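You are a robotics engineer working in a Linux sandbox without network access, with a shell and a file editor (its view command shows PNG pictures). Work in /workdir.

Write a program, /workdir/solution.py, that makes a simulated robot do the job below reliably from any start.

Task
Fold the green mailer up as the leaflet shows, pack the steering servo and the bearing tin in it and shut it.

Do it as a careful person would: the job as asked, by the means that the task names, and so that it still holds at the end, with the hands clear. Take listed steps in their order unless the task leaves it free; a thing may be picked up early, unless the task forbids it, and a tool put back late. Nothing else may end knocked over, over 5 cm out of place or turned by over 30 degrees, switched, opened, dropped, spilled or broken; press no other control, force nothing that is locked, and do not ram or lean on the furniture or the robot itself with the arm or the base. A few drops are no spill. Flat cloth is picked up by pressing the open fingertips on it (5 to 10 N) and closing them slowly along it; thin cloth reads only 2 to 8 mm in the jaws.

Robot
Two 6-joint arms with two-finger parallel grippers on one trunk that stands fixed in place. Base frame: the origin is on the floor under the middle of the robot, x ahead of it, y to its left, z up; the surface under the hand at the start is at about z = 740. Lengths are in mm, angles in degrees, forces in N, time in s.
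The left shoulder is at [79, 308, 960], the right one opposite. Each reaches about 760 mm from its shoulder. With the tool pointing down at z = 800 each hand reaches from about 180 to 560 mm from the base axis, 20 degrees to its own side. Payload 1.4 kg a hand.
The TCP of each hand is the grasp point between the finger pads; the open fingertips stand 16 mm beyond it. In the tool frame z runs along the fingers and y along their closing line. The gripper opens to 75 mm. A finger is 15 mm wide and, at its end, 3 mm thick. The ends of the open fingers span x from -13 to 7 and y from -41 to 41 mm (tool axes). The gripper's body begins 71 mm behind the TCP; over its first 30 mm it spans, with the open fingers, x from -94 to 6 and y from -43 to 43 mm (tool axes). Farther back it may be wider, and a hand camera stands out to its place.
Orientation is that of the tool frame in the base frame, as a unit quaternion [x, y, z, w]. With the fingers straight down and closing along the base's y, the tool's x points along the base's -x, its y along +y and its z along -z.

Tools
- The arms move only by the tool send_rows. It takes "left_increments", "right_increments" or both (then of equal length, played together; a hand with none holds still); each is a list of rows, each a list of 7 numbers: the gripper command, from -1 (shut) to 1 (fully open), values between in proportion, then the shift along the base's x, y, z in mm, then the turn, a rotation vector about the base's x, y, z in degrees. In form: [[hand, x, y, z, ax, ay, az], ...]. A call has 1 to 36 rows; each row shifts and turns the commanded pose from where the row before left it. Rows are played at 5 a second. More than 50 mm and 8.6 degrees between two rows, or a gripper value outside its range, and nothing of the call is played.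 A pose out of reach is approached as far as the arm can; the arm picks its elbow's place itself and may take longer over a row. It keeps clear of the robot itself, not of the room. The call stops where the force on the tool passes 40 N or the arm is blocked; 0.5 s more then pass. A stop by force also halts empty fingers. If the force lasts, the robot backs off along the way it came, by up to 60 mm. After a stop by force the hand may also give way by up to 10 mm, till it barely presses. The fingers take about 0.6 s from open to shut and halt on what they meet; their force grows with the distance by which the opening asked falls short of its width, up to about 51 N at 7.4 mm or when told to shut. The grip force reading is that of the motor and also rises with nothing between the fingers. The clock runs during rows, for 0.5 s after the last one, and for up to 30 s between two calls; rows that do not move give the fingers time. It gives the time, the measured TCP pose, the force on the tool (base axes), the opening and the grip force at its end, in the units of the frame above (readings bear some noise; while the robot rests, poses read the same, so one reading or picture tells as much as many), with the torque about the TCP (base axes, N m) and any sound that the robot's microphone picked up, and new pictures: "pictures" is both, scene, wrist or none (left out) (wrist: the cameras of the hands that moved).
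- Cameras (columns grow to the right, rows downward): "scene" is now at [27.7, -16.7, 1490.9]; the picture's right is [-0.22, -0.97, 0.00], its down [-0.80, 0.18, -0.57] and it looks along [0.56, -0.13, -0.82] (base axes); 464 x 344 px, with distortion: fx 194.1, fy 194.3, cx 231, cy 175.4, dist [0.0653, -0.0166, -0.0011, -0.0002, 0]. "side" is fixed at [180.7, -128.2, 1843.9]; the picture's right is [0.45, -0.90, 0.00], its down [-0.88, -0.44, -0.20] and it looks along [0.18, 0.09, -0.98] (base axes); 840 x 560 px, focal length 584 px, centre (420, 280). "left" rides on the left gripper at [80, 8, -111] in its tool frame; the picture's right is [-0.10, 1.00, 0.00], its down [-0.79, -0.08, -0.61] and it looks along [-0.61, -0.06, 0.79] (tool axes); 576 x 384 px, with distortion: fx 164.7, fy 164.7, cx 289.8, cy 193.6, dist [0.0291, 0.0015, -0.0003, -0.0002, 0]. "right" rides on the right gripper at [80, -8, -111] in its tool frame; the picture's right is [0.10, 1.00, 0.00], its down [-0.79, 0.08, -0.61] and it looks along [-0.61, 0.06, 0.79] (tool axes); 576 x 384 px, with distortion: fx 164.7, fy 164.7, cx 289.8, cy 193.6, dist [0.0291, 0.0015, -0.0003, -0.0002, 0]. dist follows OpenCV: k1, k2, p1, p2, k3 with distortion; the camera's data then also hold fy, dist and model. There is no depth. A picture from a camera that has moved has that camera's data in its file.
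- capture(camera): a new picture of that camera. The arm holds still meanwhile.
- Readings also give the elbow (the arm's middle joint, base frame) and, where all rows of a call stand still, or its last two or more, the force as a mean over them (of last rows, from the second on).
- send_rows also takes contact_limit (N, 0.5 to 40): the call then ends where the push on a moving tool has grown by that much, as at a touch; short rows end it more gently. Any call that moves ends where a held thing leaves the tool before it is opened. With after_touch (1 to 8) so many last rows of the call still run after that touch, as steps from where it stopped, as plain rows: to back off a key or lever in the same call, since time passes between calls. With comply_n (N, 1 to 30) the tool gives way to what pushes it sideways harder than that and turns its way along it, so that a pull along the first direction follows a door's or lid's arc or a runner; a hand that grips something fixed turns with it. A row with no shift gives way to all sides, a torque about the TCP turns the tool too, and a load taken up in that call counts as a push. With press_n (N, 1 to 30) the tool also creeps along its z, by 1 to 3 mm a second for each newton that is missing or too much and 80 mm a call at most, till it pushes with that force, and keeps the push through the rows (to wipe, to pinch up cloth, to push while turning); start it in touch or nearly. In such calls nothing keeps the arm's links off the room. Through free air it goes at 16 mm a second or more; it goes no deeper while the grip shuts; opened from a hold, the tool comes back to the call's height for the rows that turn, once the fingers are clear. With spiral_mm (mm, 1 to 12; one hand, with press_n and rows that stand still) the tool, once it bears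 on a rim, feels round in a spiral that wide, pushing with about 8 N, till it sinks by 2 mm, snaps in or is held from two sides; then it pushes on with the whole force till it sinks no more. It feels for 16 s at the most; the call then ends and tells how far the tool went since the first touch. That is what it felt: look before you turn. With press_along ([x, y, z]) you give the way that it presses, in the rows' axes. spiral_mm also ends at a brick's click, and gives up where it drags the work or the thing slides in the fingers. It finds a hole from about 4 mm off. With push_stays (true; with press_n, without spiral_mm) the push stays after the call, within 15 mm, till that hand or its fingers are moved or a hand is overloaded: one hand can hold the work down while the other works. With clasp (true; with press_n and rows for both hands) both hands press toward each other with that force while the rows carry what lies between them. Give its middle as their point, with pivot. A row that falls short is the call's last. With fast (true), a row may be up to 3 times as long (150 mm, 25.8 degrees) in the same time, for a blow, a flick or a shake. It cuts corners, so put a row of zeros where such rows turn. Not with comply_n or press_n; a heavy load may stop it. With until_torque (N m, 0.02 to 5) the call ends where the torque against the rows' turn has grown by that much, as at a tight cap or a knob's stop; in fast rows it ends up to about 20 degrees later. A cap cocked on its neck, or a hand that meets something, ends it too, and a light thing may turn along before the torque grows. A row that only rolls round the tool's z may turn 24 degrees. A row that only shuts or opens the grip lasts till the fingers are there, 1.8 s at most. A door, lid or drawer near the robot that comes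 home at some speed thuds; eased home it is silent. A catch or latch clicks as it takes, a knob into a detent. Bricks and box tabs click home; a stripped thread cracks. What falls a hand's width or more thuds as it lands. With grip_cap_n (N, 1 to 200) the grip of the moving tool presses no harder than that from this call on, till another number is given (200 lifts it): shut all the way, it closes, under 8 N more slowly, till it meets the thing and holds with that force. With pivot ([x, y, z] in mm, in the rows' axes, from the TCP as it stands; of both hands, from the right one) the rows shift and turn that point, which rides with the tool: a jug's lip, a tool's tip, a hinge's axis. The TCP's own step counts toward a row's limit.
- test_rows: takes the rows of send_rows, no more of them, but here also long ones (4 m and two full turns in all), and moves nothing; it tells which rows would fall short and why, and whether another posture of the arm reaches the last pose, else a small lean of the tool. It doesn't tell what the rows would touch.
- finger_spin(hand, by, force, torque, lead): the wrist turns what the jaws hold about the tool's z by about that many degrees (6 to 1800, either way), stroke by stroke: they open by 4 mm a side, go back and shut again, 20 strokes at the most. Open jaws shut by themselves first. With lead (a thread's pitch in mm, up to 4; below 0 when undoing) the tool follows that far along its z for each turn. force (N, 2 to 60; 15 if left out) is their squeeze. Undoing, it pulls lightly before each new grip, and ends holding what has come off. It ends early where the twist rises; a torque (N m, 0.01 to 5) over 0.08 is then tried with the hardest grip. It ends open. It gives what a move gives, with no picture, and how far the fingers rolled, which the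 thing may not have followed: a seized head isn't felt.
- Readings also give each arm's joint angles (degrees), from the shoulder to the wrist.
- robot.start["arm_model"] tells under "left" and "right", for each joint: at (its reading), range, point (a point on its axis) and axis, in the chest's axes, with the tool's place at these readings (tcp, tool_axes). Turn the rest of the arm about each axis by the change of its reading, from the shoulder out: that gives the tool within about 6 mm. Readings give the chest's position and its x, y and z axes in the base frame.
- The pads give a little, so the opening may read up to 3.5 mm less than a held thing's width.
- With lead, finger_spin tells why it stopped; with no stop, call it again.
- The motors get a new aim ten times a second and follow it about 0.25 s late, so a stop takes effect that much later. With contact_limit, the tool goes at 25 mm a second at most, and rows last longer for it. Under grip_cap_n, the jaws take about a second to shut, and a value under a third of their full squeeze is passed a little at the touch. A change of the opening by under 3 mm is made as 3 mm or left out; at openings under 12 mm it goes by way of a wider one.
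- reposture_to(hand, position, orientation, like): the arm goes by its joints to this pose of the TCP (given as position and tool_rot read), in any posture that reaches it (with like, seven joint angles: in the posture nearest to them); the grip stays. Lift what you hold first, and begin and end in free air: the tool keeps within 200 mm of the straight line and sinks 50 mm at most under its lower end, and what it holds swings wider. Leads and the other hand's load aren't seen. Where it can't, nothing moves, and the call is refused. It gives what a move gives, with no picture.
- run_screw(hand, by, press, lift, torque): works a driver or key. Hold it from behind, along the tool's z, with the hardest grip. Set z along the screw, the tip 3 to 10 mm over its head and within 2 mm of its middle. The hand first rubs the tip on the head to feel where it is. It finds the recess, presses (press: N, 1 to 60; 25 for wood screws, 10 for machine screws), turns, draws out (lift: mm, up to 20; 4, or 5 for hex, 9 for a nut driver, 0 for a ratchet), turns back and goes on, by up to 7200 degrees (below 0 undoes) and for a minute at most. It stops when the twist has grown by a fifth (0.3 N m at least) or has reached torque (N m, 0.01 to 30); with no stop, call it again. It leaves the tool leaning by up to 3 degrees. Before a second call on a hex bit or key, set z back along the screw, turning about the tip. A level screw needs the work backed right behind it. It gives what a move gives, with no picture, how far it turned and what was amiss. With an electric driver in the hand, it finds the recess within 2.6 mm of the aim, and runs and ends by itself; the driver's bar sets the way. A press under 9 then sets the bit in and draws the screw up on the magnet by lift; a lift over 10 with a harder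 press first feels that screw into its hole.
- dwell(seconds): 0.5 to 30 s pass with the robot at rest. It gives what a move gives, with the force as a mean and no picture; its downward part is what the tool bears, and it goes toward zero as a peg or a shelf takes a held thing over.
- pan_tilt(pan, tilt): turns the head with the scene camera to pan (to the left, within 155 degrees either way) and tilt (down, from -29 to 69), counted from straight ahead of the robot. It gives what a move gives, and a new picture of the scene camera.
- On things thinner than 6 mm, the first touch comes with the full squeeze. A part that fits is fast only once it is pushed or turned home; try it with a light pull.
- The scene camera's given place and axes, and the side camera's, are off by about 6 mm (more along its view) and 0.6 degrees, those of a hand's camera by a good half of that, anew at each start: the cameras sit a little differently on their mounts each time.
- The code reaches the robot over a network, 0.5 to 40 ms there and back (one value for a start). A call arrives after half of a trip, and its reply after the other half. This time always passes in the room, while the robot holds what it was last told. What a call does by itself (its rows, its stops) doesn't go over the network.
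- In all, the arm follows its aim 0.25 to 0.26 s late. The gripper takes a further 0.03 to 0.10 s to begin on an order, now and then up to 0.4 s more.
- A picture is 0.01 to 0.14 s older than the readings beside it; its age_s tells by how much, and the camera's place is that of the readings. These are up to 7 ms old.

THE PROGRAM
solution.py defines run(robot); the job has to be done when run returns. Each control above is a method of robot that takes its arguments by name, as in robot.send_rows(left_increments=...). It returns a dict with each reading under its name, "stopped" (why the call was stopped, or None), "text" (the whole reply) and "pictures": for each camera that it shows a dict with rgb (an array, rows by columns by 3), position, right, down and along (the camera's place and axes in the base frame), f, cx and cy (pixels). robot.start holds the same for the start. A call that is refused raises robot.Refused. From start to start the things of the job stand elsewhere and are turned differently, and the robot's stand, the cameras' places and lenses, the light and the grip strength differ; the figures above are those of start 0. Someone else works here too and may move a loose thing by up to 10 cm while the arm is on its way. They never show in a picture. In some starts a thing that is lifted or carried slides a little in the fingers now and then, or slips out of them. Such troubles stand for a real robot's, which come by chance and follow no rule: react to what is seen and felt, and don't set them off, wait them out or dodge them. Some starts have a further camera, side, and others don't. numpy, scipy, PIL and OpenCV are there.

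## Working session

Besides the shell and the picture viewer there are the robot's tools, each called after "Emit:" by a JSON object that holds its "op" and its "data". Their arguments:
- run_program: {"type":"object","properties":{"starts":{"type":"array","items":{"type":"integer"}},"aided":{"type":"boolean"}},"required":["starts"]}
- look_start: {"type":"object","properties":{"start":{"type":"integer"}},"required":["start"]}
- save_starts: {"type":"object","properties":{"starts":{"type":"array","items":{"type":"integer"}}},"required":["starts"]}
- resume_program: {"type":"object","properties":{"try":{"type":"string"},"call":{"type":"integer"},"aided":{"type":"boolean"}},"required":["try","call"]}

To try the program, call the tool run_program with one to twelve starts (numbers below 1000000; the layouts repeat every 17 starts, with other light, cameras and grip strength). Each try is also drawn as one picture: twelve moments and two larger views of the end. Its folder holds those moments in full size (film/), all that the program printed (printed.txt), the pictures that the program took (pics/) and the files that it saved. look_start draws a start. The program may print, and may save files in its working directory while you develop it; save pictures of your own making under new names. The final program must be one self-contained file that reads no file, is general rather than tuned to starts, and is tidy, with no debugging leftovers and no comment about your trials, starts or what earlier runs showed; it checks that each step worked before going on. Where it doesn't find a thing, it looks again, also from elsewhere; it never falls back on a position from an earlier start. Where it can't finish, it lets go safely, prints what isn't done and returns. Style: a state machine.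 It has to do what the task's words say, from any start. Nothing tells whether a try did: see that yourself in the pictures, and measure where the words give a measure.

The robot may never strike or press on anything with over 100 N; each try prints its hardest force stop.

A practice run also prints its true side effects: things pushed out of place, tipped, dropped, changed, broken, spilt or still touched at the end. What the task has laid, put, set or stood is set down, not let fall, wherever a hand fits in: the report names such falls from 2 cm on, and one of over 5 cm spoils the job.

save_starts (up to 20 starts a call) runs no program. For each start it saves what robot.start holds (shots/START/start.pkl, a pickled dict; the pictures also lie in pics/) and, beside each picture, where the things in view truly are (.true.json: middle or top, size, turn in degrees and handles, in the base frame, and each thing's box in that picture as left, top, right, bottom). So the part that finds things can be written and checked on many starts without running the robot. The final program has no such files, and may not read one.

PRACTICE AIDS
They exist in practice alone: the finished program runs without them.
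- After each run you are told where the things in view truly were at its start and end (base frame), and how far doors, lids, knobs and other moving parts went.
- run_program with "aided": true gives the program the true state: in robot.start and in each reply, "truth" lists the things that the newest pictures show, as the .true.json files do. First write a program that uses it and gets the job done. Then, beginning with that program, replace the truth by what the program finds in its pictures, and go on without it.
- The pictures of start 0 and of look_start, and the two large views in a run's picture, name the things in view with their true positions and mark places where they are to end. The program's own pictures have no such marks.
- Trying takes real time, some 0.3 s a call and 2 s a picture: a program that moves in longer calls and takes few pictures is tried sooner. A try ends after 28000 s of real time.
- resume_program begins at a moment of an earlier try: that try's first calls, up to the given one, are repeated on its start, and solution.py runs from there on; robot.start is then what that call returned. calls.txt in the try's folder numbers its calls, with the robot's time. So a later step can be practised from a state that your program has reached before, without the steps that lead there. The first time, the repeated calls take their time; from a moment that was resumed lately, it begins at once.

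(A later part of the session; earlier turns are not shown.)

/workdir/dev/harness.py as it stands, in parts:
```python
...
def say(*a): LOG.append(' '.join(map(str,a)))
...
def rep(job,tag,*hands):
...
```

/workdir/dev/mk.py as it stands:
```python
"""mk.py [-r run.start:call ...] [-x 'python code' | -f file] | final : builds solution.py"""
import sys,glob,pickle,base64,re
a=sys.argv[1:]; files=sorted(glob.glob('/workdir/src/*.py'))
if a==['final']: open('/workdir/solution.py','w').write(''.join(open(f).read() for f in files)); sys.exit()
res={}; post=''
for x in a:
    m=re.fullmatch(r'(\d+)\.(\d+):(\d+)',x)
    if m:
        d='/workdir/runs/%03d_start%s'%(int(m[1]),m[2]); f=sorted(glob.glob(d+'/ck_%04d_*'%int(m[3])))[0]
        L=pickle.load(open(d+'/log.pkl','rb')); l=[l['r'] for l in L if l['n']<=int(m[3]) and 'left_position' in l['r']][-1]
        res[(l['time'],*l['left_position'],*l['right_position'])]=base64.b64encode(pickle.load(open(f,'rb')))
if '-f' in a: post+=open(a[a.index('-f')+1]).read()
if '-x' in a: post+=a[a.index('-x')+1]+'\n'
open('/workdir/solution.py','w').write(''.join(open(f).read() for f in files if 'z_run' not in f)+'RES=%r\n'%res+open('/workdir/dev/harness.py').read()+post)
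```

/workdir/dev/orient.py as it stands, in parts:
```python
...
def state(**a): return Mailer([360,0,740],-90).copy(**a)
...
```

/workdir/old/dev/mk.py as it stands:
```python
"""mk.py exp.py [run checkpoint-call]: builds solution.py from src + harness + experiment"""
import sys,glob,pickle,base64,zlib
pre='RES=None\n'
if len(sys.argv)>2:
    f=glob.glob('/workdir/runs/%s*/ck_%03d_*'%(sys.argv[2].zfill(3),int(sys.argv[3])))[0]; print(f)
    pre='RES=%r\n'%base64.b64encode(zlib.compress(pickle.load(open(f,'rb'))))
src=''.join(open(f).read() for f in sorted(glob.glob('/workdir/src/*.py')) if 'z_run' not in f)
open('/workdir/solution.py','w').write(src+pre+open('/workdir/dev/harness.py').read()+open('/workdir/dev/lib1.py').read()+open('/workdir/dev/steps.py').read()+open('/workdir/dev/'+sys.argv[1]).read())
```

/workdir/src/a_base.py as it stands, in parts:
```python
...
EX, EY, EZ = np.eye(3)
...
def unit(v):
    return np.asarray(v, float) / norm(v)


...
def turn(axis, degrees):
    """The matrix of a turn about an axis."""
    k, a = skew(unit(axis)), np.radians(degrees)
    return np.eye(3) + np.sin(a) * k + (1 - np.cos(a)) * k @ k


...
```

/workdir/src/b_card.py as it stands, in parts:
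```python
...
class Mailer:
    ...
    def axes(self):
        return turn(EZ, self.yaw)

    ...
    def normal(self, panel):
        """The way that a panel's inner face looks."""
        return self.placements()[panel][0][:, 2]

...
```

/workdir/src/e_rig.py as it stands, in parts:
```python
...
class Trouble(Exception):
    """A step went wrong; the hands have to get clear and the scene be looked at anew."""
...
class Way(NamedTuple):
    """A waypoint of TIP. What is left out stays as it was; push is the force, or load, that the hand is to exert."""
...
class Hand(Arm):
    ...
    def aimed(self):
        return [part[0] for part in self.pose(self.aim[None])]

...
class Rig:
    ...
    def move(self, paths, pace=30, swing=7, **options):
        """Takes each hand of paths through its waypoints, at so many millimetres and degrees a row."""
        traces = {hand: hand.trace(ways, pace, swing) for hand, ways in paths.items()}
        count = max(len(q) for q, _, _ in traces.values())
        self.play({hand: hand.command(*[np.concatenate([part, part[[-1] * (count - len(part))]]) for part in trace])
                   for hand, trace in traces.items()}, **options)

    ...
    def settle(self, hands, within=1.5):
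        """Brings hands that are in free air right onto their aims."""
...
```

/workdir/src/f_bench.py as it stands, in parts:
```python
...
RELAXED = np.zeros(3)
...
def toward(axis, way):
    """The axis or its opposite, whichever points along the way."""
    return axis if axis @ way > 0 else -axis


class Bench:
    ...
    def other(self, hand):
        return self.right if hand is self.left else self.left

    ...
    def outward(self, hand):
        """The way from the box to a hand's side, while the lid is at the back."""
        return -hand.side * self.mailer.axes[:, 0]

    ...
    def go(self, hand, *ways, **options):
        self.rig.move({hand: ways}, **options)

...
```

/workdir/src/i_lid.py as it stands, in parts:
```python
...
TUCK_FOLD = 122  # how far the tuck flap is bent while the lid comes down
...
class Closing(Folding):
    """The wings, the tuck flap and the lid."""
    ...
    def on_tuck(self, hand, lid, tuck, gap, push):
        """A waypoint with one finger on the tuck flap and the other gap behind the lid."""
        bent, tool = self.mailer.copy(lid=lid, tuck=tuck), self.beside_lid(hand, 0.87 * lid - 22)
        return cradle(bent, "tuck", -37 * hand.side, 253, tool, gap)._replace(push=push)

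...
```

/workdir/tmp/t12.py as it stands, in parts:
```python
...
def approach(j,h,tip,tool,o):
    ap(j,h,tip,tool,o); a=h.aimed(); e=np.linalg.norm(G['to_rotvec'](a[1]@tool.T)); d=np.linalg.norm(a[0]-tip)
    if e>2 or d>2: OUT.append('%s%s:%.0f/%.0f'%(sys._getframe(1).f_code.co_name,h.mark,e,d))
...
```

```bash
cd /workdir && cat src/f_bench.py; cat dev/harness.py; cat tmp/t5.py
```

```text
# ------------------------------------------------------------------ what all steps share

RELAXED = np.zeros(3)
FULL_GRIP = 200
LEAFLET_SLOPE = 0.2  # it stands at the back of the table and leans away
DETOURS = [vec(x, 0, z) for x, z in ((0, 0), (0, 35), (-35, 0), (-35, 35), (0, 70),
                                     (-70, 0), (-70, 50), (0, 110), (35, 35))]


def stand_off(tool, normal):
    """How far the shut fingertips reach from TIP along a normal."""
    return 6 * abs(tool[:, 0] @ normal) + 3 * abs(tool[:, 1] @ normal)


def pad_reach(tool, across, normal):
    """How far one open finger, whose back looks across, reaches from the end of its pad along a normal."""
    return 6 * abs(tool[:, 0] @ normal) + max(0, -3 * across @ normal)


def toward(axis, way):
    """The axis or its opposite, whichever points along the way."""
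    return axis if axis @ way > 0 else -axis


class Bench:
    """The rig, what is known of the table and the things on it, and the moves that all steps are made of."""

    def __init__(self, robot):
        self.rig = Rig(robot)
        self.left, self.right = self.hands = self.rig.hands
        self.mailer, self.table, self.things = None, None, things_to_pack()
        self.locked = set()  # the hands whose side walls have clicked home
        self.last_seen = dict.fromkeys(CREASES, 0)  # the creases' angles in the latest pictures
        self.upset = False  # whether trouble may have changed any crease since
        self.alarm = None  # where a hand's camera last showed the mailer to have moved to
        self.held = None  # a hand, the thing in it and where it was taken
        self.packed = {}  # the things seen in the box, and where they lie along it

    def other(self, hand):
        return self.right if hand is self.left else self.left

    def lid_side(self):
        """The hand that the lid points to while the mailer lies sideways."""
        return self.left if self.mailer.axes[1, 1] > 0 else self.right

    def outward(self, hand):
        """The way from the box to a hand's side, while the lid is at the back."""
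        return -hand.side * self.mailer.axes[:, 0]

    def lean(self, hand, inward, ahead, bearing):
        """A posture that is square to the mailer."""
        return turn(EZ, (self.mailer.yaw + 45) % 90 - 45) @ posture(hand.side, inward, ahead, bearing)

    def go(self, hand, *ways, **options):
        self.rig.move({hand: ways}, **options)

    def clearance(self, hand, ways):
        """How near the hand comes, along these waypoints, to the card, the robot and what stands at the back."""
        try:
            middles, radii = hand.balls(*hand.trace(ways, 20, 7)[:2])
        except Trouble:
            return -np.inf
        other, (x, y, z) = self.other(hand), middles.T
        their_middles, their_radii = other.balls(other.aim[None], vec(other.opening))
        gaps = [(norm(middles[:, None] - their_middles, axis=2) - their_radii).min(1) - 15, z - TABLE + 15,
                np.hypot(np.maximum(x - STAND, 0), np.maximum(z - STAND_TOP, 0))]
        if self.mailer:
            gaps.append(cKDTree(self.mailer.cloud()).query(middles)[0])
            gaps.append(np.maximum(self.table.far + LEAFLET_SLOPE * (z - TABLE) - x, abs(y) - 260))
        return (np.min(gaps, 0) - radii).min()

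    def route(self, hand, before, first, last, after):
        """Waypoints from first to last, straight or by the least detour that keeps clear, between other waypoints."""
        best = (-np.inf, [*before, first, last, *after])
        for rank, detour in enumerate(DETOURS):
            middle = [hand.eased(way.tip + detour, way.tool, way.opening) for way in (first, last)] if rank else []
            ways = [*before, first, *middle, last, *after]
            score = min(self.clearance(hand, ways), 25) - rank
            if score > best[0]:
                best = score, ways
            if best[0] >= 24 - rank:
                break
        return best[1]

    def withdraw(self, goals):
        """Draws each hand back along its fingers, then out to its side, then to its goal."""
        paths = {}
        for hand, goal in goals.items():
            tip, tool = hand.aimed()
            clear = tip - tool[:, 2] * np.clip((TABLE + 80 - tip[2]) / max(-tool[2, 2], 0.1), 0, 130)
            clear[0] = max(clear[0], STAND + 55)
            aside = vec(min(clear[0], 400), goal.tip[1], max(clear[2], goal.tip[2] - 30))
            first, last = hand.eased(clear, tool), hand.eased(aside, tool)
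            paths[hand] = self.route(hand, [Way(push=RELAXED)], first, last, [goal, Way(rows=2)])
        self.rig.move(paths, pace=40, grip_cap_n=FULL_GRIP)

    def park(self, *hands):
        """Takes hands out of the scene camera's view of the table."""
        self.withdraw({hand: Way(vec(240, 440 * hand.side, TABLE + 210), posture(hand.side, 0, 0, 0))
                       for hand in hands})

    def stand_by(self, *hands):
        """Takes hands to where their cameras see all of the mailer, and no wall edge-on for both."""
        m, goals = self.mailer, {}
        for hand in hands:
            out = 230 + 70 * max(0, hand.side * m.axes[1, 1]) + max(0, hand.side * m.origin[1])
            ahead, lean = (80, (35, 12, 42)) if hand is self.right and m.axes[0, 1] > 0.7 else (-20, (25, 15, 0))
            spot = vec(np.clip(m.origin[0], 355, 420) + ahead, hand.side * out, TABLE + 130)
            goals[hand] = hand.eased(spot, posture(hand.side, *lean))
        self.withdraw(goals)

    def observe(self, *hands):
        """Finds the mailer's place and creases anew. Gives the scene camera's view."""
        self.stand_by(*hands)
        m, views = self.mailer, [self.rig.survey()] + [self.rig.look(hand) for hand in hands]
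        fixed = [name + hand.mark for hand in self.locked for name in LOCKED] + ["front", "back"] * bool(self.locked)
        changed = {name: angle for name, angle in self.last_seen.items() if abs(angle - m.angles[name]) > 3}
        doubtful = [name for name in CREASES if name not in fixed and (self.upset or name in changed)]
        as_before = m.copy(**{name: changed[name] for name in doubtful if name in changed})
        found = recognise([m, as_before] if changed else [m], views, doubtful, fixed)
        if share_seen(found, views) < 0.93 and found.angles["front"] > 45 and not self.locked:
            rocked = [Mailer(m.origin, m.yaw, {**m.angles, "back": back}, not m.tipped) for back in (15, 30)]
            found = recognise(rocked, views, ["back"], fixed)
        if share_seen(found, views) < 0.93:
            raise Trouble("the mailer doesn't look as expected")
        self.mailer, self.last_seen, self.upset = found, dict(found.angles), False
        return views[0]

    def confirm(self, hand):
        """Checks with a hand's camera that the mailer still lies where it was seen.

        The same finding again, after all cameras have had a new look, is this camera's own error."""
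        views = [self.rig.look(hand)]
        found = search_place(self.mailer, views)
        better = agreement(found, views) > 1.07 * agreement(self.mailer, views) + 500
        if better and found.gap(self.mailer) > 10 and not (self.alarm and found.gap(self.alarm) < 10):
            self.alarm = found
            raise Trouble("the mailer has moved")

    def approach(self, hand, tip, tool, opening):
        """Turns the hand where it stands, then brings it in."""
        first, last = hand.eased(hand.aimed()[0], tool, opening), hand.eased(tip, tool)
        self.go(hand, *self.route(hand, [], first, last, [Way(rows=2)]), pace=40)

    def descend(self, hand, tip, tool, run_up):
        """Comes down from above and along the fingers to a place just short of a touch."""
        self.go(hand, Way(tip - run_up * tool[:, 2], tool), Way(tip, rows=4), Way(rows=1))
        self.rig.settle([hand])

    def press(self, hand, spot, tool, force, check=True):
        """Holds the card down at a spot with shut fingers."""
        self.approach(hand, spot + 85 * EZ, tool, 0)
        if check:
            self.confirm(hand)
        self.go(hand, Way(spot + 8 * EZ, tool, rows=5), Way(rows=1))
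        self.rig.settle([hand], 2.5)
        self.go(hand, Way(spot, rows=2), Way(push=-force * EZ), Way(rows=1))

    def lift_off(self, hand, height):
        """Ends a press and draws the hand back along its fingers."""
        tip, tool = hand.aimed()
        back = [tip + 5 * EZ + tool[:, 2] * rise / tool[2, 2] for rise in (3, height - 5)]
        self.go(hand, Way(push=RELAXED, rows=4), Way(back[0], rows=2), hand.eased(back[1], tool))

    def grip_front(self, hand, x, depth, tool, opening=40, upright=False, cap=FULL_GRIP, check=True):
        """Takes the front wall by its faces, and sets it upright if asked. Gives the place of the grip."""
        m = self.mailer
        spot = m.point("front", x, depth - 113, CARD / 2)
        above = spot - (depth + 14) * tool[:, 2]
        self.approach(hand, vec(*(above - 25 * tool[:, 2])[:2], TABLE + 100), tool, opening)
        if check:
            self.confirm(hand)
        self.descend(hand, above, tool, 25)
        if upright:
            m.angles["front"] = 88
        held = m.point("front", x, depth - 113, CARD / 2)
        self.go(hand, Way(spot, rows=4), Way(held, opening=0, rows=3), Way(rows=3), grip_cap_n=cap)
        if not 1 < hand.width < 9:
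            raise Trouble("the front wall isn't in the jaws")
        return held

    def release_front(self, hand):
        tip, tool = hand.aimed()
        self.go(hand, Way(push=RELAXED, rows=2), Way(opening=26, rows=3), Way(tip - 40 * tool[:, 2]),
                grip_cap_n=FULL_GRIP)

    def behind(self, crease, angle, panel, x, y, tool, effort=1, gap=0):
        """A waypoint with the shut fingers on a panel's outer face, pushing a crease to that angle."""
        m = self.mailer.copy(**{crease: angle})
        spot, normal, (pivot, axis) = m.point(panel, x, y), m.normal(panel), m.crease(crease)
        tip = spot - normal * (stand_off(tool, normal) + gap)
        tip[2] = max(tip[2], TABLE + 1 + stand_off(tool, EZ))
        moment = CREASE_LENGTHS[crease.rstrip("RL")] * 1.3 * np.radians(0.45 * angle + 4)
        return Way(tip, tool, push=effort * normal * moment / (np.cross(spot - pivot, normal) @ axis), rows=1)

    def tipping(self, crease, tip, tool, follow):
        """Waypoints, by angle and force, that tip the box about a crease whose panel is held down."""
        pivot, axis = self.mailer.crease(crease)

        def way(angle, force):
            lever = turn(-axis, angle) @ (tip - pivot)
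            push = force * unit(np.cross(-axis, lever))
            return Way(pivot + lever, turn(-axis, follow * angle) @ tool, push=push, rows=1)
        return way


# ---- dev harness
import pickle,base64,zlib,traceback,sys,io,types
np.set_printoptions(precision=1,suppress=True,linewidth=170)
LOG=[]
def say(*a): LOG.append(' '.join(map(str,a)))
def fmt(v): return '('+','.join('%.0f'%x for x in v)+')'
class Tap:
    def __init__(s,robot):
        s.r=robot; s.start=robot.start; s.Refused=robot.Refused; s.n=0; s.log=[]; s.truth={}; s.gauge=None; s.obs=[]; s.eat(robot.start,'start',{})
    def eat(s,r,name,k):
        for x in r.get('truth') or []: s.truth[x['name']]=dict(x,n=s.n)
        st=[f for f in traceback.extract_stack() if f.name not in('f','eat','go','move','play','take','<listcomp>','run','dev_step','step','<module>') and 'solution' in f.filename]
        s.log.append(dict(n=s.n,name=name,at='>'.join(f.name for f in st[-3:]),r={a:b for a,b in r.items() if a not in('pictures','text','arm_model')},rows=len(k.get('left_increments') or k.get('right_increments') or [])))
    def __getattr__(s,name):
        if name.startswith('__'): raise AttributeError(name)
        def f(**k):
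            r=getattr(s.r,name)(**k); s.n+=1; s.eat(r,name,k)
            if r.get('heard'): say('    %d heard'%s.n,r['heard'])
            if r.get('stopped'): say('    %d'%s.n,s.log[-1]['at'],r['stopped'][8:80])
            return r
        return f
    def true_mailer(s):
        m=s.truth['green mailer']; o=Mailer([*m['centre'][:2],740],m['yaw'])
        for n,t in s.truth.items():
            if 'now' in t:
                w=n[13:].replace('wall top','top').replace(' wall','').replace('lid wing','wing').replace(' flap','').split()
                o.angles['_'.join(w[1:])+w[0][0].upper() if w[0] in('left','right') else w[0]]=t['now']
        return o
class _U(pickle.Unpickler):
    def find_class(s,mod,name): return globals()[name] if mod=='sol' else super().find_class(mod,name)
def ab(c): return c.replace('front_ear','fe').replace('back_ear','be').replace('outer','o').replace('inner','i').replace('wing','w').replace('top','t')
def compare(job,tag=''):
    tap=job.rig.robot; m=job.mailer; last=tap.__dict__.setdefault('last',{})
    if 'green mailer' not in tap.truth: return say('   ',tag,fmt(m.origin),'%.0f'%m.yaw,' '.join('%s=%.0f'%(ab(c),a) for c,a in m.angles.items() if abs(a)>3))
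    t=tap.true_mailer()
    if tap.gauge is None: tap.gauge=(m.origin-t.origin,wrap(m.yaw-t.yaw),t.origin); say('    gauge',tap.gauge[0],'%.1f'%tap.gauge[1])
    e=m.origin-tap.gauge[0]-tap.gauge[2]-turn(EZ,tap.gauge[1])@(t.origin-tap.gauge[2]); out=''
    for c in CREASES:
        if abs(t.angles[c]-last.get(c,0))>2.5 or abs(m.angles[c]-t.angles[c])>(15 if 'ear' in c else 5): out+=' %s=%.0f(%+.0f)'%(ab(c),t.angles[c],m.angles[c]-t.angles[c]); last[c]=t.angles[c]
    tl=tap.truth['green mailer']['tilt']
    say('   ',tag,fmt(m.origin[:2]),'%.0f'%m.yaw,'e'+fmt(e[:2]),'%.1f'%(wrap(m.yaw-t.yaw)-tap.gauge[1]),('TILT%.0f'%tl if tl>1 else '')+out)
def rep(job,tag,*hands):
    tap=job.rig.robot; m=job.mailer; out=''; last=tap.__dict__.setdefault('last',{})
    for h in hands:
        tap.capture(camera=h.hand); tip,tool=h.now()
        out+=' %s%s e%s r%s F%s w%.0f'%(h.mark,fmt(m.to_own(tip)),fmt((tip-h.aimed()[0])@m.axes),fmt(to_rotvec(tool@h.aimed()[1].T)@m.axes),fmt(h.force@m.axes),h.width)
    t=tap.true_mailer()
    for c in CREASES:
        if abs(t.angles[c]-last.get(c,0))>1.5: out+=' %s=%.0f'%(ab(c),t.angles[c]); last[c]=t.angles[c]
    say('     ',tap.n,tag,out,fmt(t.origin[:2]),'%.0f'%t.yaw,'t%.0f'%tap.truth['green mailer']['tilt'])
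STOP=lambda job: False
TRACE=()
def install():
    mod=types.ModuleType('sol'); sys.modules['sol']=mod
    for c in (Job,Rig,Hand,Mailer,Way,Thing,Table): c.__module__='sol'; setattr(mod,c.__name__,c)
    obs,spot,conf,go=Bench.observe,Thing.spot,Bench.confirm,Bench.go
    survey,look=Rig.survey,Rig.look
    def noted(f,cam):
        def g(rig,*a):
            v=f(rig,*a); v.n=rig.robot.n; rig.robot.obs.append(('view',v.n,cam or a[0].hand,v.position,v.axes)); return v
        return g
    Rig.survey,Rig.look=noted(survey,'scene'),noted(look,None)
    global recognise
    rec=recognise
    def recognise(guess,views,*a):
        TAP.obs.append(('observe',TAP.n,len(views),[(g.origin,g.yaw,dict(g.angles)) for g in guess],dict(TAP.truth),TAP.gauge,a)); return rec(guess,views,*a)
    def observe(job,*hands):
        try: return obs(job,*hands)
        finally: compare(job)
    def confirm(job,hand):
        m=job.mailer; job.rig.robot.obs.append(('confirm',job.rig.robot.n+1,(m.origin,m.yaw,dict(m.angles)))); conf(job,hand)
    def spot_(th,view,around,span,*a):
        ok=spot(th,view,around,span,*a); t=TAP.truth.get(th.name)
        TAP.obs.append(('spot',view.n,th.name,around,span,t,TAP.gauge))
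        if span!=130 or not ok: say('    spot',view.n,th.name[:5],span,'%.2f'%th.match,fmt(th.place[:2]) if ok else None,('e'+fmt((th.place-t['centre']-(TAP.gauge or [0])[0])[:2])+' %.0f'%((th.yaw-t['yaw']+90)%180-90)*(not th.round)) if ok and t else '')
        return ok
    def go_(job,hand,*w,**o):
        go(job,hand,*w,**o); f=sys._getframe(1)
        if f.f_code.co_name in TRACE: rep(job,'%s:%d'%(f.f_code.co_name,f.f_lineno-f.f_code.co_firstlineno),hand)
    Bench.observe,Bench.confirm,Thing.spot,Bench.go=observe,confirm,spot_,go_
    command,read=Hand.command,Hand.read
    def command_(h,q,*a):
        out=command(h,q,*a); c=h.unchain(out[-1][0][None],out[-1][1][None])[0][0]
        TAP.obs.append(('cmd',TAP.n+1,h.hand,h.aim.copy(),c,h.heading.copy(),h.push.copy(),sys._getframe(3).f_code.co_name,len(q))); return out
    Hand.command=command_
    def read_(h,r): read(h,r); h.force=vec(*r[h.hand+'_wrist_force'])
    Hand.read=read_
Job.__getstate__=lambda job:{k:v for k,v in job.__dict__.items() if k!='troubles'}
def dev_step(job):
    tap=job.rig.robot; name=job.state[0]; job.rig.robot=None
    pickle.dump(zlib.compress(pickle.dumps((tap.n,tap.truth,tap.gauge,job))),open('ck_%04d_%s.pkl'%(tap.n,name),'wb')) if job.table else None; job.rig.robot=tap
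    if name!='inspect': say(tap.n,name,*[getattr(a,'hand',None) or getattr(a,'name',None) or '' for a in job.state[1:]])
    job.state=job.step(*job.state)
    if name=='learn' and job.table: say('    table',job.table.near,job.table.far); compare(job)
def run(robot):
    global TAP,print
    TAP=tap=Tap(robot); install(); real=print; print=lambda *a:say('  !!',tap.n,*a)
    try:
        if RES:
            tap.n,tap.truth,tap.gauge,job=_U(io.BytesIO(zlib.decompress(base64.b64decode(RES[min(RES,key=lambda k:norm(vec(*k)-vec(robot.start['time'],*robot.start['left_position'],*robot.start['right_position'])))])))).load(); job.rig.robot=tap; job.troubles=(Trouble,tap.Refused,ValueError); tap.log[0]['n']=tap.n; globals().get('patch',id)(job)
            tap.last=dict(tap.true_mailer().angles) if tap.truth else {}
        else: job=Job(tap)
        if 'experiment' in globals(): experiment(job)
        else:
            while job.state[0] not in('done','give_up') and not STOP(job): dev_step(job)
            if job.state[0] not in('done','give_up'): job.state,keep=('finished',)+job.state,job.state; job.state=keep; job.rig.robot=None; pickle.dump(zlib.compress(pickle.dumps((tap.n,tap.truth,tap.gauge,job))),open('ck_%04d_end.pkl'%tap.n,'wb'))
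            else: job.finish()
            say(tap.n,'END',job.state[:2] if job.state[0]=='give_up' else job.state[0])
    except Exception: say(traceback.format_exc())
    finally:
        pickle.dump(tap.log,open('log.pkl','wb')); pickle.dump(tap.obs,open('obs.pkl','wb')); open('log.txt','w').write('\n'.join(LOG)+'\n'); real(LOG[-1][-300:])
"""t5.py run.start first last : hand tips in the mailer frame, error against aim"""
exec(open('/workdir/dev/ob.py').read())
r=sys.argv[1]; a,b=int(sys.argv[2]),int(sys.argv[3]); job=ck(r,a); m=job.mailer
L={l['n']:l for l in pickle.load(open(rundir(r)+'/log.pkl','rb'))}; C={}
for o in obs(r):
    if o[0]=='cmd': C[o[1],o[2]]=o
fmt=lambda v:'('+','.join('%.0f'%x for x in v)+')'
print(r,fmt(m.origin),round(m.yaw),{k:round(v) for k,v in m.angles.items() if k in('back','lid','tuck','wingL','wingR')})
for n in range(a+1,b+1):
    l=L[n]
    if 'left_position' not in l['r'] or (sys.argv[4:] and not any(k in l['at'] for k in sys.argv[4:])): continue
    out=''
    for h in job.hands:
        if (n,h.hand) in C:
            _,_,_,h.aim,c,h.heading,h.push,*_=C[n,h.hand]; h.read(l['r']); tip,tool=h.now()
            out+=' %s%s e%s r%s F%s w%.0f'%(h.mark,fmt(m.to_own(tip)),fmt((tip-h.aimed()[0])@m.axes),fmt(to_rotvec(tool@h.aimed()[1].T)@m.axes),fmt(h.force@m.axes),h.width)
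    print(n,l['at'].replace('>go_','').split('>')[-1][:9],out,(l['r'].get('stopped') or '')[8:50],l['r'].get('heard',''))
```

```bash
cd /workdir && python3 tmp/t26.py 107 109 114 115 116 117 118 119 2>&1 | tail -50; ls runs | tail -12; for r in 115 116 117 118 119; do echo == $r; cat runs/${r}_*/log.txt | cut -c1-220 | tail -24; done
```

```text
107.3002 490 t40 | F z 0,0,1,1,-0,-1 end 1,-1,-1 4.9 | P -3,0,-5 -2,-1,-5 -2,-0,-6 | L -2,1,-3 0,2,2 1,-1,0 | lid=91 (388,10) -102(0,0) -0
107.3008 490 t38 | F z 1,1,2,1,-0,-1 end 0,-1,-1 5.3 | P 0,-0,-4 1,-2,-4 -0,-1,-6 | L -1,1,-3 0,1,4 3,-1,-1 | lid=91 (392,10) -101
107.4001 551 t41 | F z 1,1,2,2,1,1 end 0,3,1 5.4 | P -1,1,-0 -1,-0,-1 -1,-1,-1 | L -0,1,1 0,1,4 1,-2,-1 | lid=91 (393,0) -95(0,0) -0
107.4002 485 t38 | F z 0,1,2,2,1,1 end 1,0,1 5.4 | P 1,-2,-4 1,-4,-7 -0,-4,-8 | L -1,-1,-4 2,1,2 2,-1,2 | lid=91 (380,19) -102
107.4003 530 t38 | F z 1,2,2,3,2,1 end 0,3,1 5.8 | P 0,-0,-1 -0,-0,-5 0,-4,-5 | L -1,-3,-2 1,-1,2 1,-3,-1 | lid=91 (388,1) -100(2,1) -0
107.4004 534 t38 | F z 2,2,2,3,2,1 end -0,0,1 5.7 | P -1,-2,-4 -0,-2,-3 -1,-3,-7 | L -2,-1,-2 1,1,5 3,-1,-0 | lid=91 (389,20) -103
107.4005 490 t37 | F z 1,0,-1,-1,-1,-1 end 2,-1,-1 4.7 | P -1,-0,-2 -0,-2,-1 -0,-2,-3 | L -0,0,-1 1,0,2 2,-2,-2 | lid=91 wL=94 (388,13) -103(1,1) -0
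107.4006 603 t35 | F z 3,4,5,6,6,6,6,6 end -1,1,6 7.1 | P -1,-3,-5 -2,-2,0 -1,-6,-4 | L -1,-3,-1 -1,-2,3 -0,-5,-1 | lid=91 (394,13) -98(1,-1) -0
109.4006 551 t39 | F z 1,2,3,3,3,1 end -0,2,1 5.9 | P -1,-1,-2 -0,-3,-3 -1,-4,-5 | L -2,-3,-1 0,1,4 2,1,2 | lid=91 (387,20) -103(2,-1) -0
109.4007 528 t38 | F z 0,0,0,1,-0,-1 end 1,-0,-1 5.0 | P 1,-1,1 2,-2,4 1,-1,-1 | L 0,0,2 1,2,8 3,0,4 | lid=91 (395,21) -101(0,0) -0
109.4008 507 t39 | F z 1,1,2,2,2,0 end 1,1,0 5.4 | P -1,1,-1 -0,-1,-5 -1,-2,-5 | L -2,-0,-1 -1,1,4 2,1,2 | lid=91 (397,15) -102(1,0) -0
109.4009 527 t37 | F z -1,-1,-1,1,-1,-1 end 1,1,-1 4.3 | P -1,-0,-2 -1,-2,-3 -0,-2,-4 | L 0,-0,-1 0,-1,4 1,-3,1 | lid=91 (400,16) -101
109.4010 490 t36 | F z 1,0,-0,-0,-2,-3 end 1,-0,-3 4.7 | P -2,0,-3 -2,0,-0 -2,-2,-4 | L -2,-0,-2 -2,-0,4 1,-3,1 | lid=91 (391,3) -100(0,0) -0
109.4011 473 t40 | F z 1,1,2,2,1,-0 end 1,2,-0 5.3 | P 1,0,2 1,0,-3 1,-3,-4 | L 1,-1,-1 1,3,6 2,-1,0 | lid=91 (399,16) -100(0,2) -0
109.4012 477 t39 | F z 1,0,1,1,1,-1 end 1,3,-1 5.1 | P -3,1,-6 -2,-2,-9 -2,-3,-9 | L -3,-2,-4 -2,0,3 1,0,3 | lid=91 (389,9) -104(1,1) -0
109.4013 500 t38 | F z -0,0,0,1,-1,-2 end 1,1,-2 4.7 | P 1,-2,-4 -1,-6,-8 -0,-3,-8 | L -1,-0,-3 -0,1,3 1,-2,1 | lid=91 wL=94 (386,9) -101
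109.4014 559 t38 | F z 1,1,2,3,3,-1 end -0,-0,-1 5.8 | P -2,1,-0 -1,0,-1 -1,2,-3 | L -1,-0,-1 1,-0,3 3,-2,-3 | lid=91 (395,12) -102
109.4015 480 t38 | F z 1,-0,-0,-1,-2 end 2,2,-2 4.8 | P -1,-2,-6 -2,-4,-6 -1,-2,-6 | L -1,-0,-5 2,0,0 2,-2,-1 | lid=91 (393,14) -103
109.4016 496 t39 | F z 0,1,2,3,3,1 end -1,1,1 5.6 | P -1,0,0 -2,1,-3 -1,-4,-7 | L -1,-1,-2 -1,-0,4 1,-1,1 | lid=91 (390,18) -101
109.4017 492 t39 | F z 0,0,1,3,3,0 end 1,2,0 5.3 | P -0,-0,-0 0,-0,-5 -0,-2,-7 | L -2,-1,-2 -1,1,6 0,-0,4 | lid=91 (397,12) -102
114.5008 478 t38 | F z -0,-1,-1,-2,-2 end 1,0,-2 4.5 | P -2,-3,-11 -2,-3,-8 -4,-1,-12 | L -5,2,-6 1,7,7 12,12,25 | the lid doesn't come down freely
114.5008 544 t70 | F z -6,-8,-10 end 4,-5,-10 2.1 | P -6,1,-16 -7,3,-16 -7,8,-12 | L  | the tuck flap isn't pinched by i
114.5008 584 t77 | F z -3,-4,-8 end 4,-4,-8 2.2 | P -5,-1,-11 -6,-2,-10 -6,0,-13 | L -7,-0,-7 -0,8,9 11,12,23 | the lid doesn't come down freely
114.5008 644 t66 | F z -7,-10,-13 end 6,-5,-13 2.2 | P -5,-1,-14 -5,2,-11 -7,1,-13 | L -7,-5,-11 -3,-2,-4 2,9,11 | wL=76 (347,82) -104
114.5012 506 t41 | F z 0,0,1,2,2,-0 end 2,2,-0 5.1 | P 2,-1,-3 2,-1,-6 3,-4,-6 | L 0,-3,-2 1,-0,3 4,0,1 | lid=91 (399,27) -104(1,0) -0
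119.5008 478 t38 | F z 0,-0,-0,-1,-2,-4 end 1,-0,-4 4.5 | P -5,-0,-14 -6,3,-15 -7,1,-16 | L -8,-2,-7 -1,3,4 6,13,19 |  
113_start5005
113_start5006
113_start5007
113_start5008
113_start5009
113_start5010
113_start5011
113_start5012
114_start5008
114_start5011
114_start5012
119_start5008
== 115
== 116
== 117
== 118
== 119
478 shut
      492 pinch_tuck:13  L(-36,35,159) e(1,-1,-1) r(-0,-0,0) F(0,1,1) w53 lid=4 tuck=117 (392,-6) -90 t2
      495 pinch_tuck:15  L(-40,32,138) e(-3,-0,-7) r(-0,1,1) F(-2,0,2) w53 (392,-6) -90 t1
      498 pinch_tuck:21  L(-43,33,127) e(-6,3,-15) r(0,2,1) F(-0,4,2) w44 lid=-4 tuck=131 (379,-4) -90 t3
    499 shut>pinch_tuck>go_ in row 6 (left hand): the held thing left the tool; the commanded pose i
      502 pinch_tuck:21  L(-44,30,124) e(-7,1,-16) r(-0,3,0) F(0,5,0) w39 tuck=138 wL=86 (371,-3) -90 t4
      504 lower_lid:9  L(-45,1,117) e(-8,-2,-7) r(-1,1,1) F(-0,4,1) w38 back=91 lid=8 wL=82 (366,-2) -90 t0
      506 lower_lid:9  L(-39,-14,100) e(-1,3,4) r(-0,-0,1) F(-3,0,7) w40 lid=20 tuck=135 wL=68 (357,-6) -91 t0
      508 lower_lid:9  L(-31,-10,97) e(6,13,19) r(3,-3,0) F(-0,3,8) w41 lid=26 tuck=145 tL=96 iL=83 wL=65 (352,-10) -95 t0
      510 lower_lid:15  L(-31,-10,98) e(6,13,20) r(4,-3,0) F(-1,1,8) w41 (352,-10) -95 t0
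      512 lower_lid:15  L(-30,-10,98) e(7,13,20) r(4,-3,0) F(-1,2,10) w40 (352,-10) -95 t0
      514 lower_lid:15  L(-30,-9,98) e(7,14,20) r(4,-3,0) F(-2,0,14) w40 (352,-10) -95 t0
519 END inspectcat: 'runs/115_*/log.txt': No such file or directory
cat: 'runs/116_*/log.txt': No such file or directory
cat: 'runs/117_*/log.txt': No such file or directory
cat: 'runs/118_*/log.txt': No such file or directory
```

```bash
cd /workdir && diff -r old/src_109 old/src_113 | head -150; for d in runs/113_*; do echo $d; grep -v '^$' $d/printed.txt | head -12 | cut -c1-150; done
```

```text
diff -r old/src_109/g_flat.py old/src_113/g_flat.py
44a45
>         x, y = np.clip(blank.origin[0], 330, 430), max(hand.side * blank.origin[1], -60)  # no arm is to be stretched
46c47
<             spot = vec(np.clip(blank.origin[0], 330, 450) + ahead, blank.origin[1] + hand.side * out, TABLE + up)
---
>             spot = vec(x + ahead, hand.side * (y + out), TABLE + up)
50c51
<             self.go(hand, way, Way(rows=2), pace=45)
---
>             self.go(hand, way, Way(rows=4), pace=45)
runs/113_start5001
The mailer is folded, packed and shut.
runs/113_start5002
The mailer is folded, packed and shut.
runs/113_start5003
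The mailer is folded, packed and shut.
runs/113_start5004
shut: the tuck flap hasn't followed the fingers
The mailer is folded, packed and shut.
runs/113_start5005
The mailer is folded, packed and shut.
runs/113_start5006
The mailer is folded, packed and shut.
runs/113_start5007
The mailer is folded, packed and shut.
runs/113_start5008
shut: the tuck flap hasn't followed the fingers
shut: the tuck flap isn't pinched by its face
shut: the tuck flap hasn't followed the fingers
The mailer is folded, packed and shut.
runs/113_start5009
The mailer is folded, packed and shut.
runs/113_start5010
shut: the tuck flap hasn't followed the fingers
The mailer is folded, packed and shut.
runs/113_start5011
slide: row 1 (row 1: the arm would meet the robot's body; short by 20.0 mm and 1.0 degrees)
slide: row 1 (row 1: the arm would meet the robot's body; short by 22.0 mm and 1.0 degrees)
slide: row 1 (row 1: the arm would meet the robot's body; short by 22.0 mm and 1.0 degrees)
slide: row 1 (row 1: the arm would meet the robot's body; short by 21.0 mm and 1.0 degrees)
slide: row 1 (row 1: the arm would meet the robot's body; short by 20.0 mm and 1.0 degrees)
slide: row 1 (row 1: the arm would meet the robot's body; short by 16.0 mm and 2.0 degrees)
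slide: row 1 (row 1: the arm would meet the robot's body; short by 20.0 mm and 1.0 degrees)
slide: row 1 (row 1: the arm would meet the robot's body; short by 20.0 mm and 1.0 degrees)
slide: row 1 (row 1: the arm would meet the robot's body; short by 19.0 mm and 1.0 degrees)
slide: row 1 (row 1: the arm would meet the robot's body; short by 17.0 mm and 2.0 degrees)
Gave up at the step slide. Not done: folding the box, packing the steering servo, packing the bearing tin, shutting the lid.
runs/113_start5012
shut: the lid doesn't come down freely
shut: the lid doesn't come down freely
Gave up at the step shut. Not done: shutting the lid.
```

```bash
cd /workdir && cat > tmp/x.py <<'EOF'
TRACE=('pinch_tuck','lower_lid','fork_tuck')
def patch(job): job.rig.balances={c:np.ones(3) for c in('scene','left','right')}
STOP=lambda job: job.state[0] in('recover','inspect')
def pinch_tuck(self, hand):
        m, helper, out = self.mailer, self.other(hand), self.outward(hand)
        lid, start = m.angles["lid"], m.angles["tuck"]
        say('felt',lid,start)
        def way(angle):
            down = unit(np.interp(angle, [112, TUCK_FOLD], [0.28, 0]) * m.axes[:, 1] - EZ)
            push = np.interp(angle, [90, 110, TUCK_FOLD], [4.8, 5.3, 4.8]) * down
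            return self.on_tuck(hand, lid, angle, np.interp(angle, [100, 112, TUCK_FOLD], [16, 10, 0]), push)

        first = way(start)
        up = toward(unit(np.cross(m.axes[:, 0], first.tool[:, 1])), EZ)
        self.approach(hand, first.tip + 70 * out + 45 * up, first.tool, first.opening)
        self.go(hand, Way(first.tip + 35 * up), Way(first.tip + 16 * up, rows=3), Way(rows=1))
        self.rig.settle([hand], 2.5)
        self.go(hand, Way(first.tip, rows=4), Way(push=0.5 * first.push, rows=2), Way(rows=1))
        (tip, tool), normal = helper.aimed(), m.normal("tuck")
        self.rig.move({hand: [Way(push=first.push, rows=3)],
                       helper: [Way(push=RELAXED, rows=3)]})
        rep(self,'relaxed',hand,helper)
        for d in (8,16,24):
            self.go(helper,Way(tip - d * normal, rows=1)); rep(self,'d%d'%d,hand)
        self.go(helper,Way(tip - 45 * normal - 110 * out, turn(m.axes[:, 0], -30) @ tool)); rep(self,'out',hand)
        for angles in np.array_split(np.linspace(min(start + 3, TUCK_FOLD), TUCK_FOLD, 10), 2):
            self.go(hand, *map(way, angles), Way(rows=2))
        raise Trouble('end')
Closing.pinch_tuck=pinch_tuck
EOF
python3 dev/mk.py 114.5008:478 -f tmp/x.py
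```

```text
(no output)
```

Emit:
{"op": "resume_program", "data": {"try": "114_start5008", "call": 478, "aided": true}}

```text
start 5008: the program ran to its end; ended at 1089 s after 45 calls; force stops 0; side effects: px mailer flap is still touched; picture: runs/120_start5008/film.png
truly, at the start (base frame, mm): green mailer middle [473.0, -131.0, 741.0], turned -64.0 degrees; steering servo middle [536.0, 174.0, 750.0], turned -95.0 degrees; green mailer inside top [477.0, -129.0, 743.0], turned -64.0 degrees; bearing tin middle [562.0, -459.0, 748.0], turned -107.0 degrees; green mailer right front ear middle [449.0, -267.0, 741.0], turned to -0.0 degrees (shut 90.0, open 0.0); green mailer left inner wall middle [391.0, 36.0, 741.0], turned to 0.0 degrees (shut 90.0, open 0.0); green mailer right inner wall middle [555.0, -297.0, 741.0], turned to 0.0 degrees (shut 90.0, open 0.0)
truly, at the end (base frame, mm): green mailer middle [389.0, -4.0, 742.0], turned -89.0 degrees; steering servo middle [391.0, 28.0, 753.0], turned 9.0 degrees; green mailer inside top [393.0, -4.0, 743.0], turned -89.0 degrees; bearing tin middle [389.0, -33.0, 751.0], turned -107.0 degrees; green mailer left lid wing middle [412.0, 74.0, 850.0], turned to 93.4 degrees (shut 90.0, open 0.0); green mailer tuck flap middle [412.0, -4.0, 884.0], turned to 135.0 degrees (shut 90.0, open 0.0); green mailer lid middle [435.0, -3.0, 852.0], turned to 6.7 degrees (shut 90.0, open 0.0); green mailer left wall top middle [387.0, 83.0, 801.0], turned to 83.8 degrees (shut 90.0, open 0.0); green mailer left inner wall middle [387.0, 79.0, 772.0], turned to 95.5 degrees (shut 90.0, open 0.0); green mailer left outer wall middle [387.0, 87.0, 771.0], turned to 89.6 degrees (shut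 90.0, open 0.0); green mailer back wall middle [442.0, -3.0, 771.0], turned to 90.7 degrees (shut 90.0, open 0.0); green mailer left front ear middle [356.0, 82.0, 770.0], turned to 89.5 degrees (shut 90.0, open 0.0); green mailer right lid wing middle [415.0, -82.0, 850.0], turned to 93.9 degrees (shut 90.0, open 0.0); green mailer front wall middle [334.0, -6.0, 771.0], turned to 89.9 degrees (shut 90.0, open 0.0); green mailer right wall top middle [390.0, -92.0, 801.0], turned to 81.8 degrees (shut 90.0, open 0.0); green mailer right inner wall middle [390.0, -88.0, 773.0], turned to 97.5 degrees (shut 90.0, open 0.0)
truly, parts that move: green mailer right front ear turns from 90 (shut) to 0 (open) degrees: -0 at the start, -0 to -0 on the way, -0 at the end; green mailer left inner wall turns from 90 (shut) to 0 (open) degrees: 0 at the start, 0 to 95.5 on the way, 95.5 at the end; green mailer right inner wall turns from 90 (shut) to 0 (open) degrees: 0 at the start, 0 to 97.5 on the way, 97.5 at the end; green mailer right lid wing turns from 90 (shut) to 0 (open) degrees: 93.9 at the start, 93.9 to 93.9 on the way, 93.9 at the end; green mailer left lid wing turns from 90 (shut) to 0 (open) degrees: 93.5 at the start, 93.4 to 93.5 on the way, 93.4 at the end; green mailer left wall top turns from 90 (shut) to 0 (open) degrees: 83.7 at the start, 83.7 to 83.8 on the way, 83.8 at the end; green mailer left outer wall turns from 90 (shut) to 0 (open) degrees: 89.6 at the start, 89.6 to 89.6 on the way, 89.6 at the end; green mailer left front ear turns from 90 (shut) to 0 (open) degrees: 89.5 at the start, 89.5 to 89.5 on the way, 89.5 at the end
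523 END recover
```

```bash
cd /workdir && cat runs/120_*/log.txt | cut -c1-220; ls runs/120_start5008/pics | tail -30 | tr '\n' ' '; cat tmp/cs.py
```

```text
478 shut
      482 fork_tuck:31  R(43,26,199) e(1,2,-5) r(-0,-0,-0) F(-1,7,-0) w31 (391,-6) -90 t0
      486 fork_tuck:35  R(44,8,188) e(2,-1,0) r(-0,-0,-0) F(0,4,3) w23 lid=6 tuck=52 (391,-6) -90 t0
      488 fork_tuck:35  R(44,3,180) e(2,-2,-0) r(-1,0,-0) F(-0,3,5) w23 tuck=63 (391,-6) -90 t0
      490 fork_tuck:35  R(44,0,172) e(2,-2,-1) r(-1,-0,-0) F(0,3,5) w23 tuck=74 (391,-6) -90 t0
      492 fork_tuck:35  R(44,1,164) e(2,-1,-1) r(-0,-0,-0) F(1,2,4) w23 tuck=86 (391,-5) -90 t0
      494 fork_tuck:35  R(44,4,155) e(2,1,-2) r(0,-0,-0) F(2,-0,7) w23 tuck=100 (392,-5) -90 t1
felt 7.644414830082031 97.09193715214394
      497 pinch_tuck:12  L(-35,40,175) e(2,0,7) r(0,-1,0) F(1,3,1) w60 (392,-5) -90 t0
      504 pinch_tuck:14  L(-40,38,152) e(-3,2,-1) r(1,0,0) F(-0,3,2) w60 (392,-5) -90 t0
      507 relaxed  L(-40,38,152) e(-3,2,-2) r(1,0,0) F(-1,4,5) w60 R(44,4,153) e(2,1,-4) r(0,-1,-0) F(2,-1,2) w23 (392,-5) -90 t0
      509 pinch_tuck:20  R(46,-1,159) e(4,-2,-6) r(-0,-1,-0) F(0,-0,-4) w22 (392,-5) -90 t0
      510 d8  L(-40,37,151) e(-3,2,-2) r(0,0,1) F(1,3,4) w60 (392,-5) -90 t0
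      512 pinch_tuck:20  R(43,1,175) e(1,2,2) r(1,-0,-0) F(0,-0,-3) w22 (393,-5) -90 t0
      513 d16  L(-40,37,151) e(-3,2,-2) r(0,0,1) F(2,2,4) w60 (393,-5) -90 t0
      515 pinch_tuck:20  R(43,-2,182) e(1,1,1) r(1,0,-0) F(1,0,-2) w22 (393,-5) -90 t0
      516 d24  L(-40,37,151) e(-3,1,-2) r(0,0,1) F(0,2,4) w60 (393,-5) -90 t0
      518 pinch_tuck:21  R(154,3,200) e(2,11,-1) r(2,-1,-1) F(-1,-3,-1) w22 (393,-5) -90 t0
      519 out  L(-40,37,151) e(-3,1,-2) r(0,0,1) F(0,1,3) w60 (393,-5) -90 t0
      521 pinch_tuck:23  L(-40,34,145) e(-3,-0,-0) r(-0,1,0) F(1,1,4) w53 lid=8 tuck=110 (393,-5) -90 t0
      523 pinch_tuck:23  L(-41,30,134) e(-4,-1,-6) r(-0,1,0) F(1,2,-0) w33 tuck=135 (389,-4) -89 t0
  !! 523 shut: end
523 END recover
550_right.json 550_right.png 553_left.json 553_left.png 560_left.json 560_left.png 562_left.json 562_left.png 563_right.json 563_right.png 565_right.json 565_right.png 566_left.json 566_left.png 568_right.json 568_right.png 569_left.json 569_left.png 571_right.json 571_right.png 572_left.json 572_left.png 574_right.json 574_right.png 575_left.json 575_left.png 577_left.json 577_left.png 579_left.json 579_left.png import sys,glob,cv2,numpy as np
run,cam,lo,hi=sys.argv[1],sys.argv[2],int(sys.argv[3]),int(sys.argv[4]); x0,y0,x1,y1=map(int,sys.argv[5:9]); sc=float(sys.argv[9]); cols=int(sys.argv[10]); g=float(sys.argv[11]) if len(sys.argv)>11 else .7
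fs=[f for f in sorted(glob.glob(f'/workdir/runs/{run}/pics/*_{cam}.png')) if lo<=int(f.split('/')[-1].split('_')[0])<=hi]
ims=[]
for f in fs:
    i=cv2.imread(f)[y0:y1,x0:x1]; i=cv2.resize(i,None,fx=sc,fy=sc,interpolation=cv2.INTER_CUBIC); i=(255*(i/255.)**g).astype('u1')
    cv2.putText(i,f.split('/')[-1][:-4],(3,14),0,.45,(0,255,255),1); ims.append(i)
while len(ims)%cols: ims.append(0*ims[0])
cv2.imwrite('/workdir/tmp/a.png',np.vstack([np.hstack(ims[i:i+cols]) for i in range(0,len(ims),cols)]))
```

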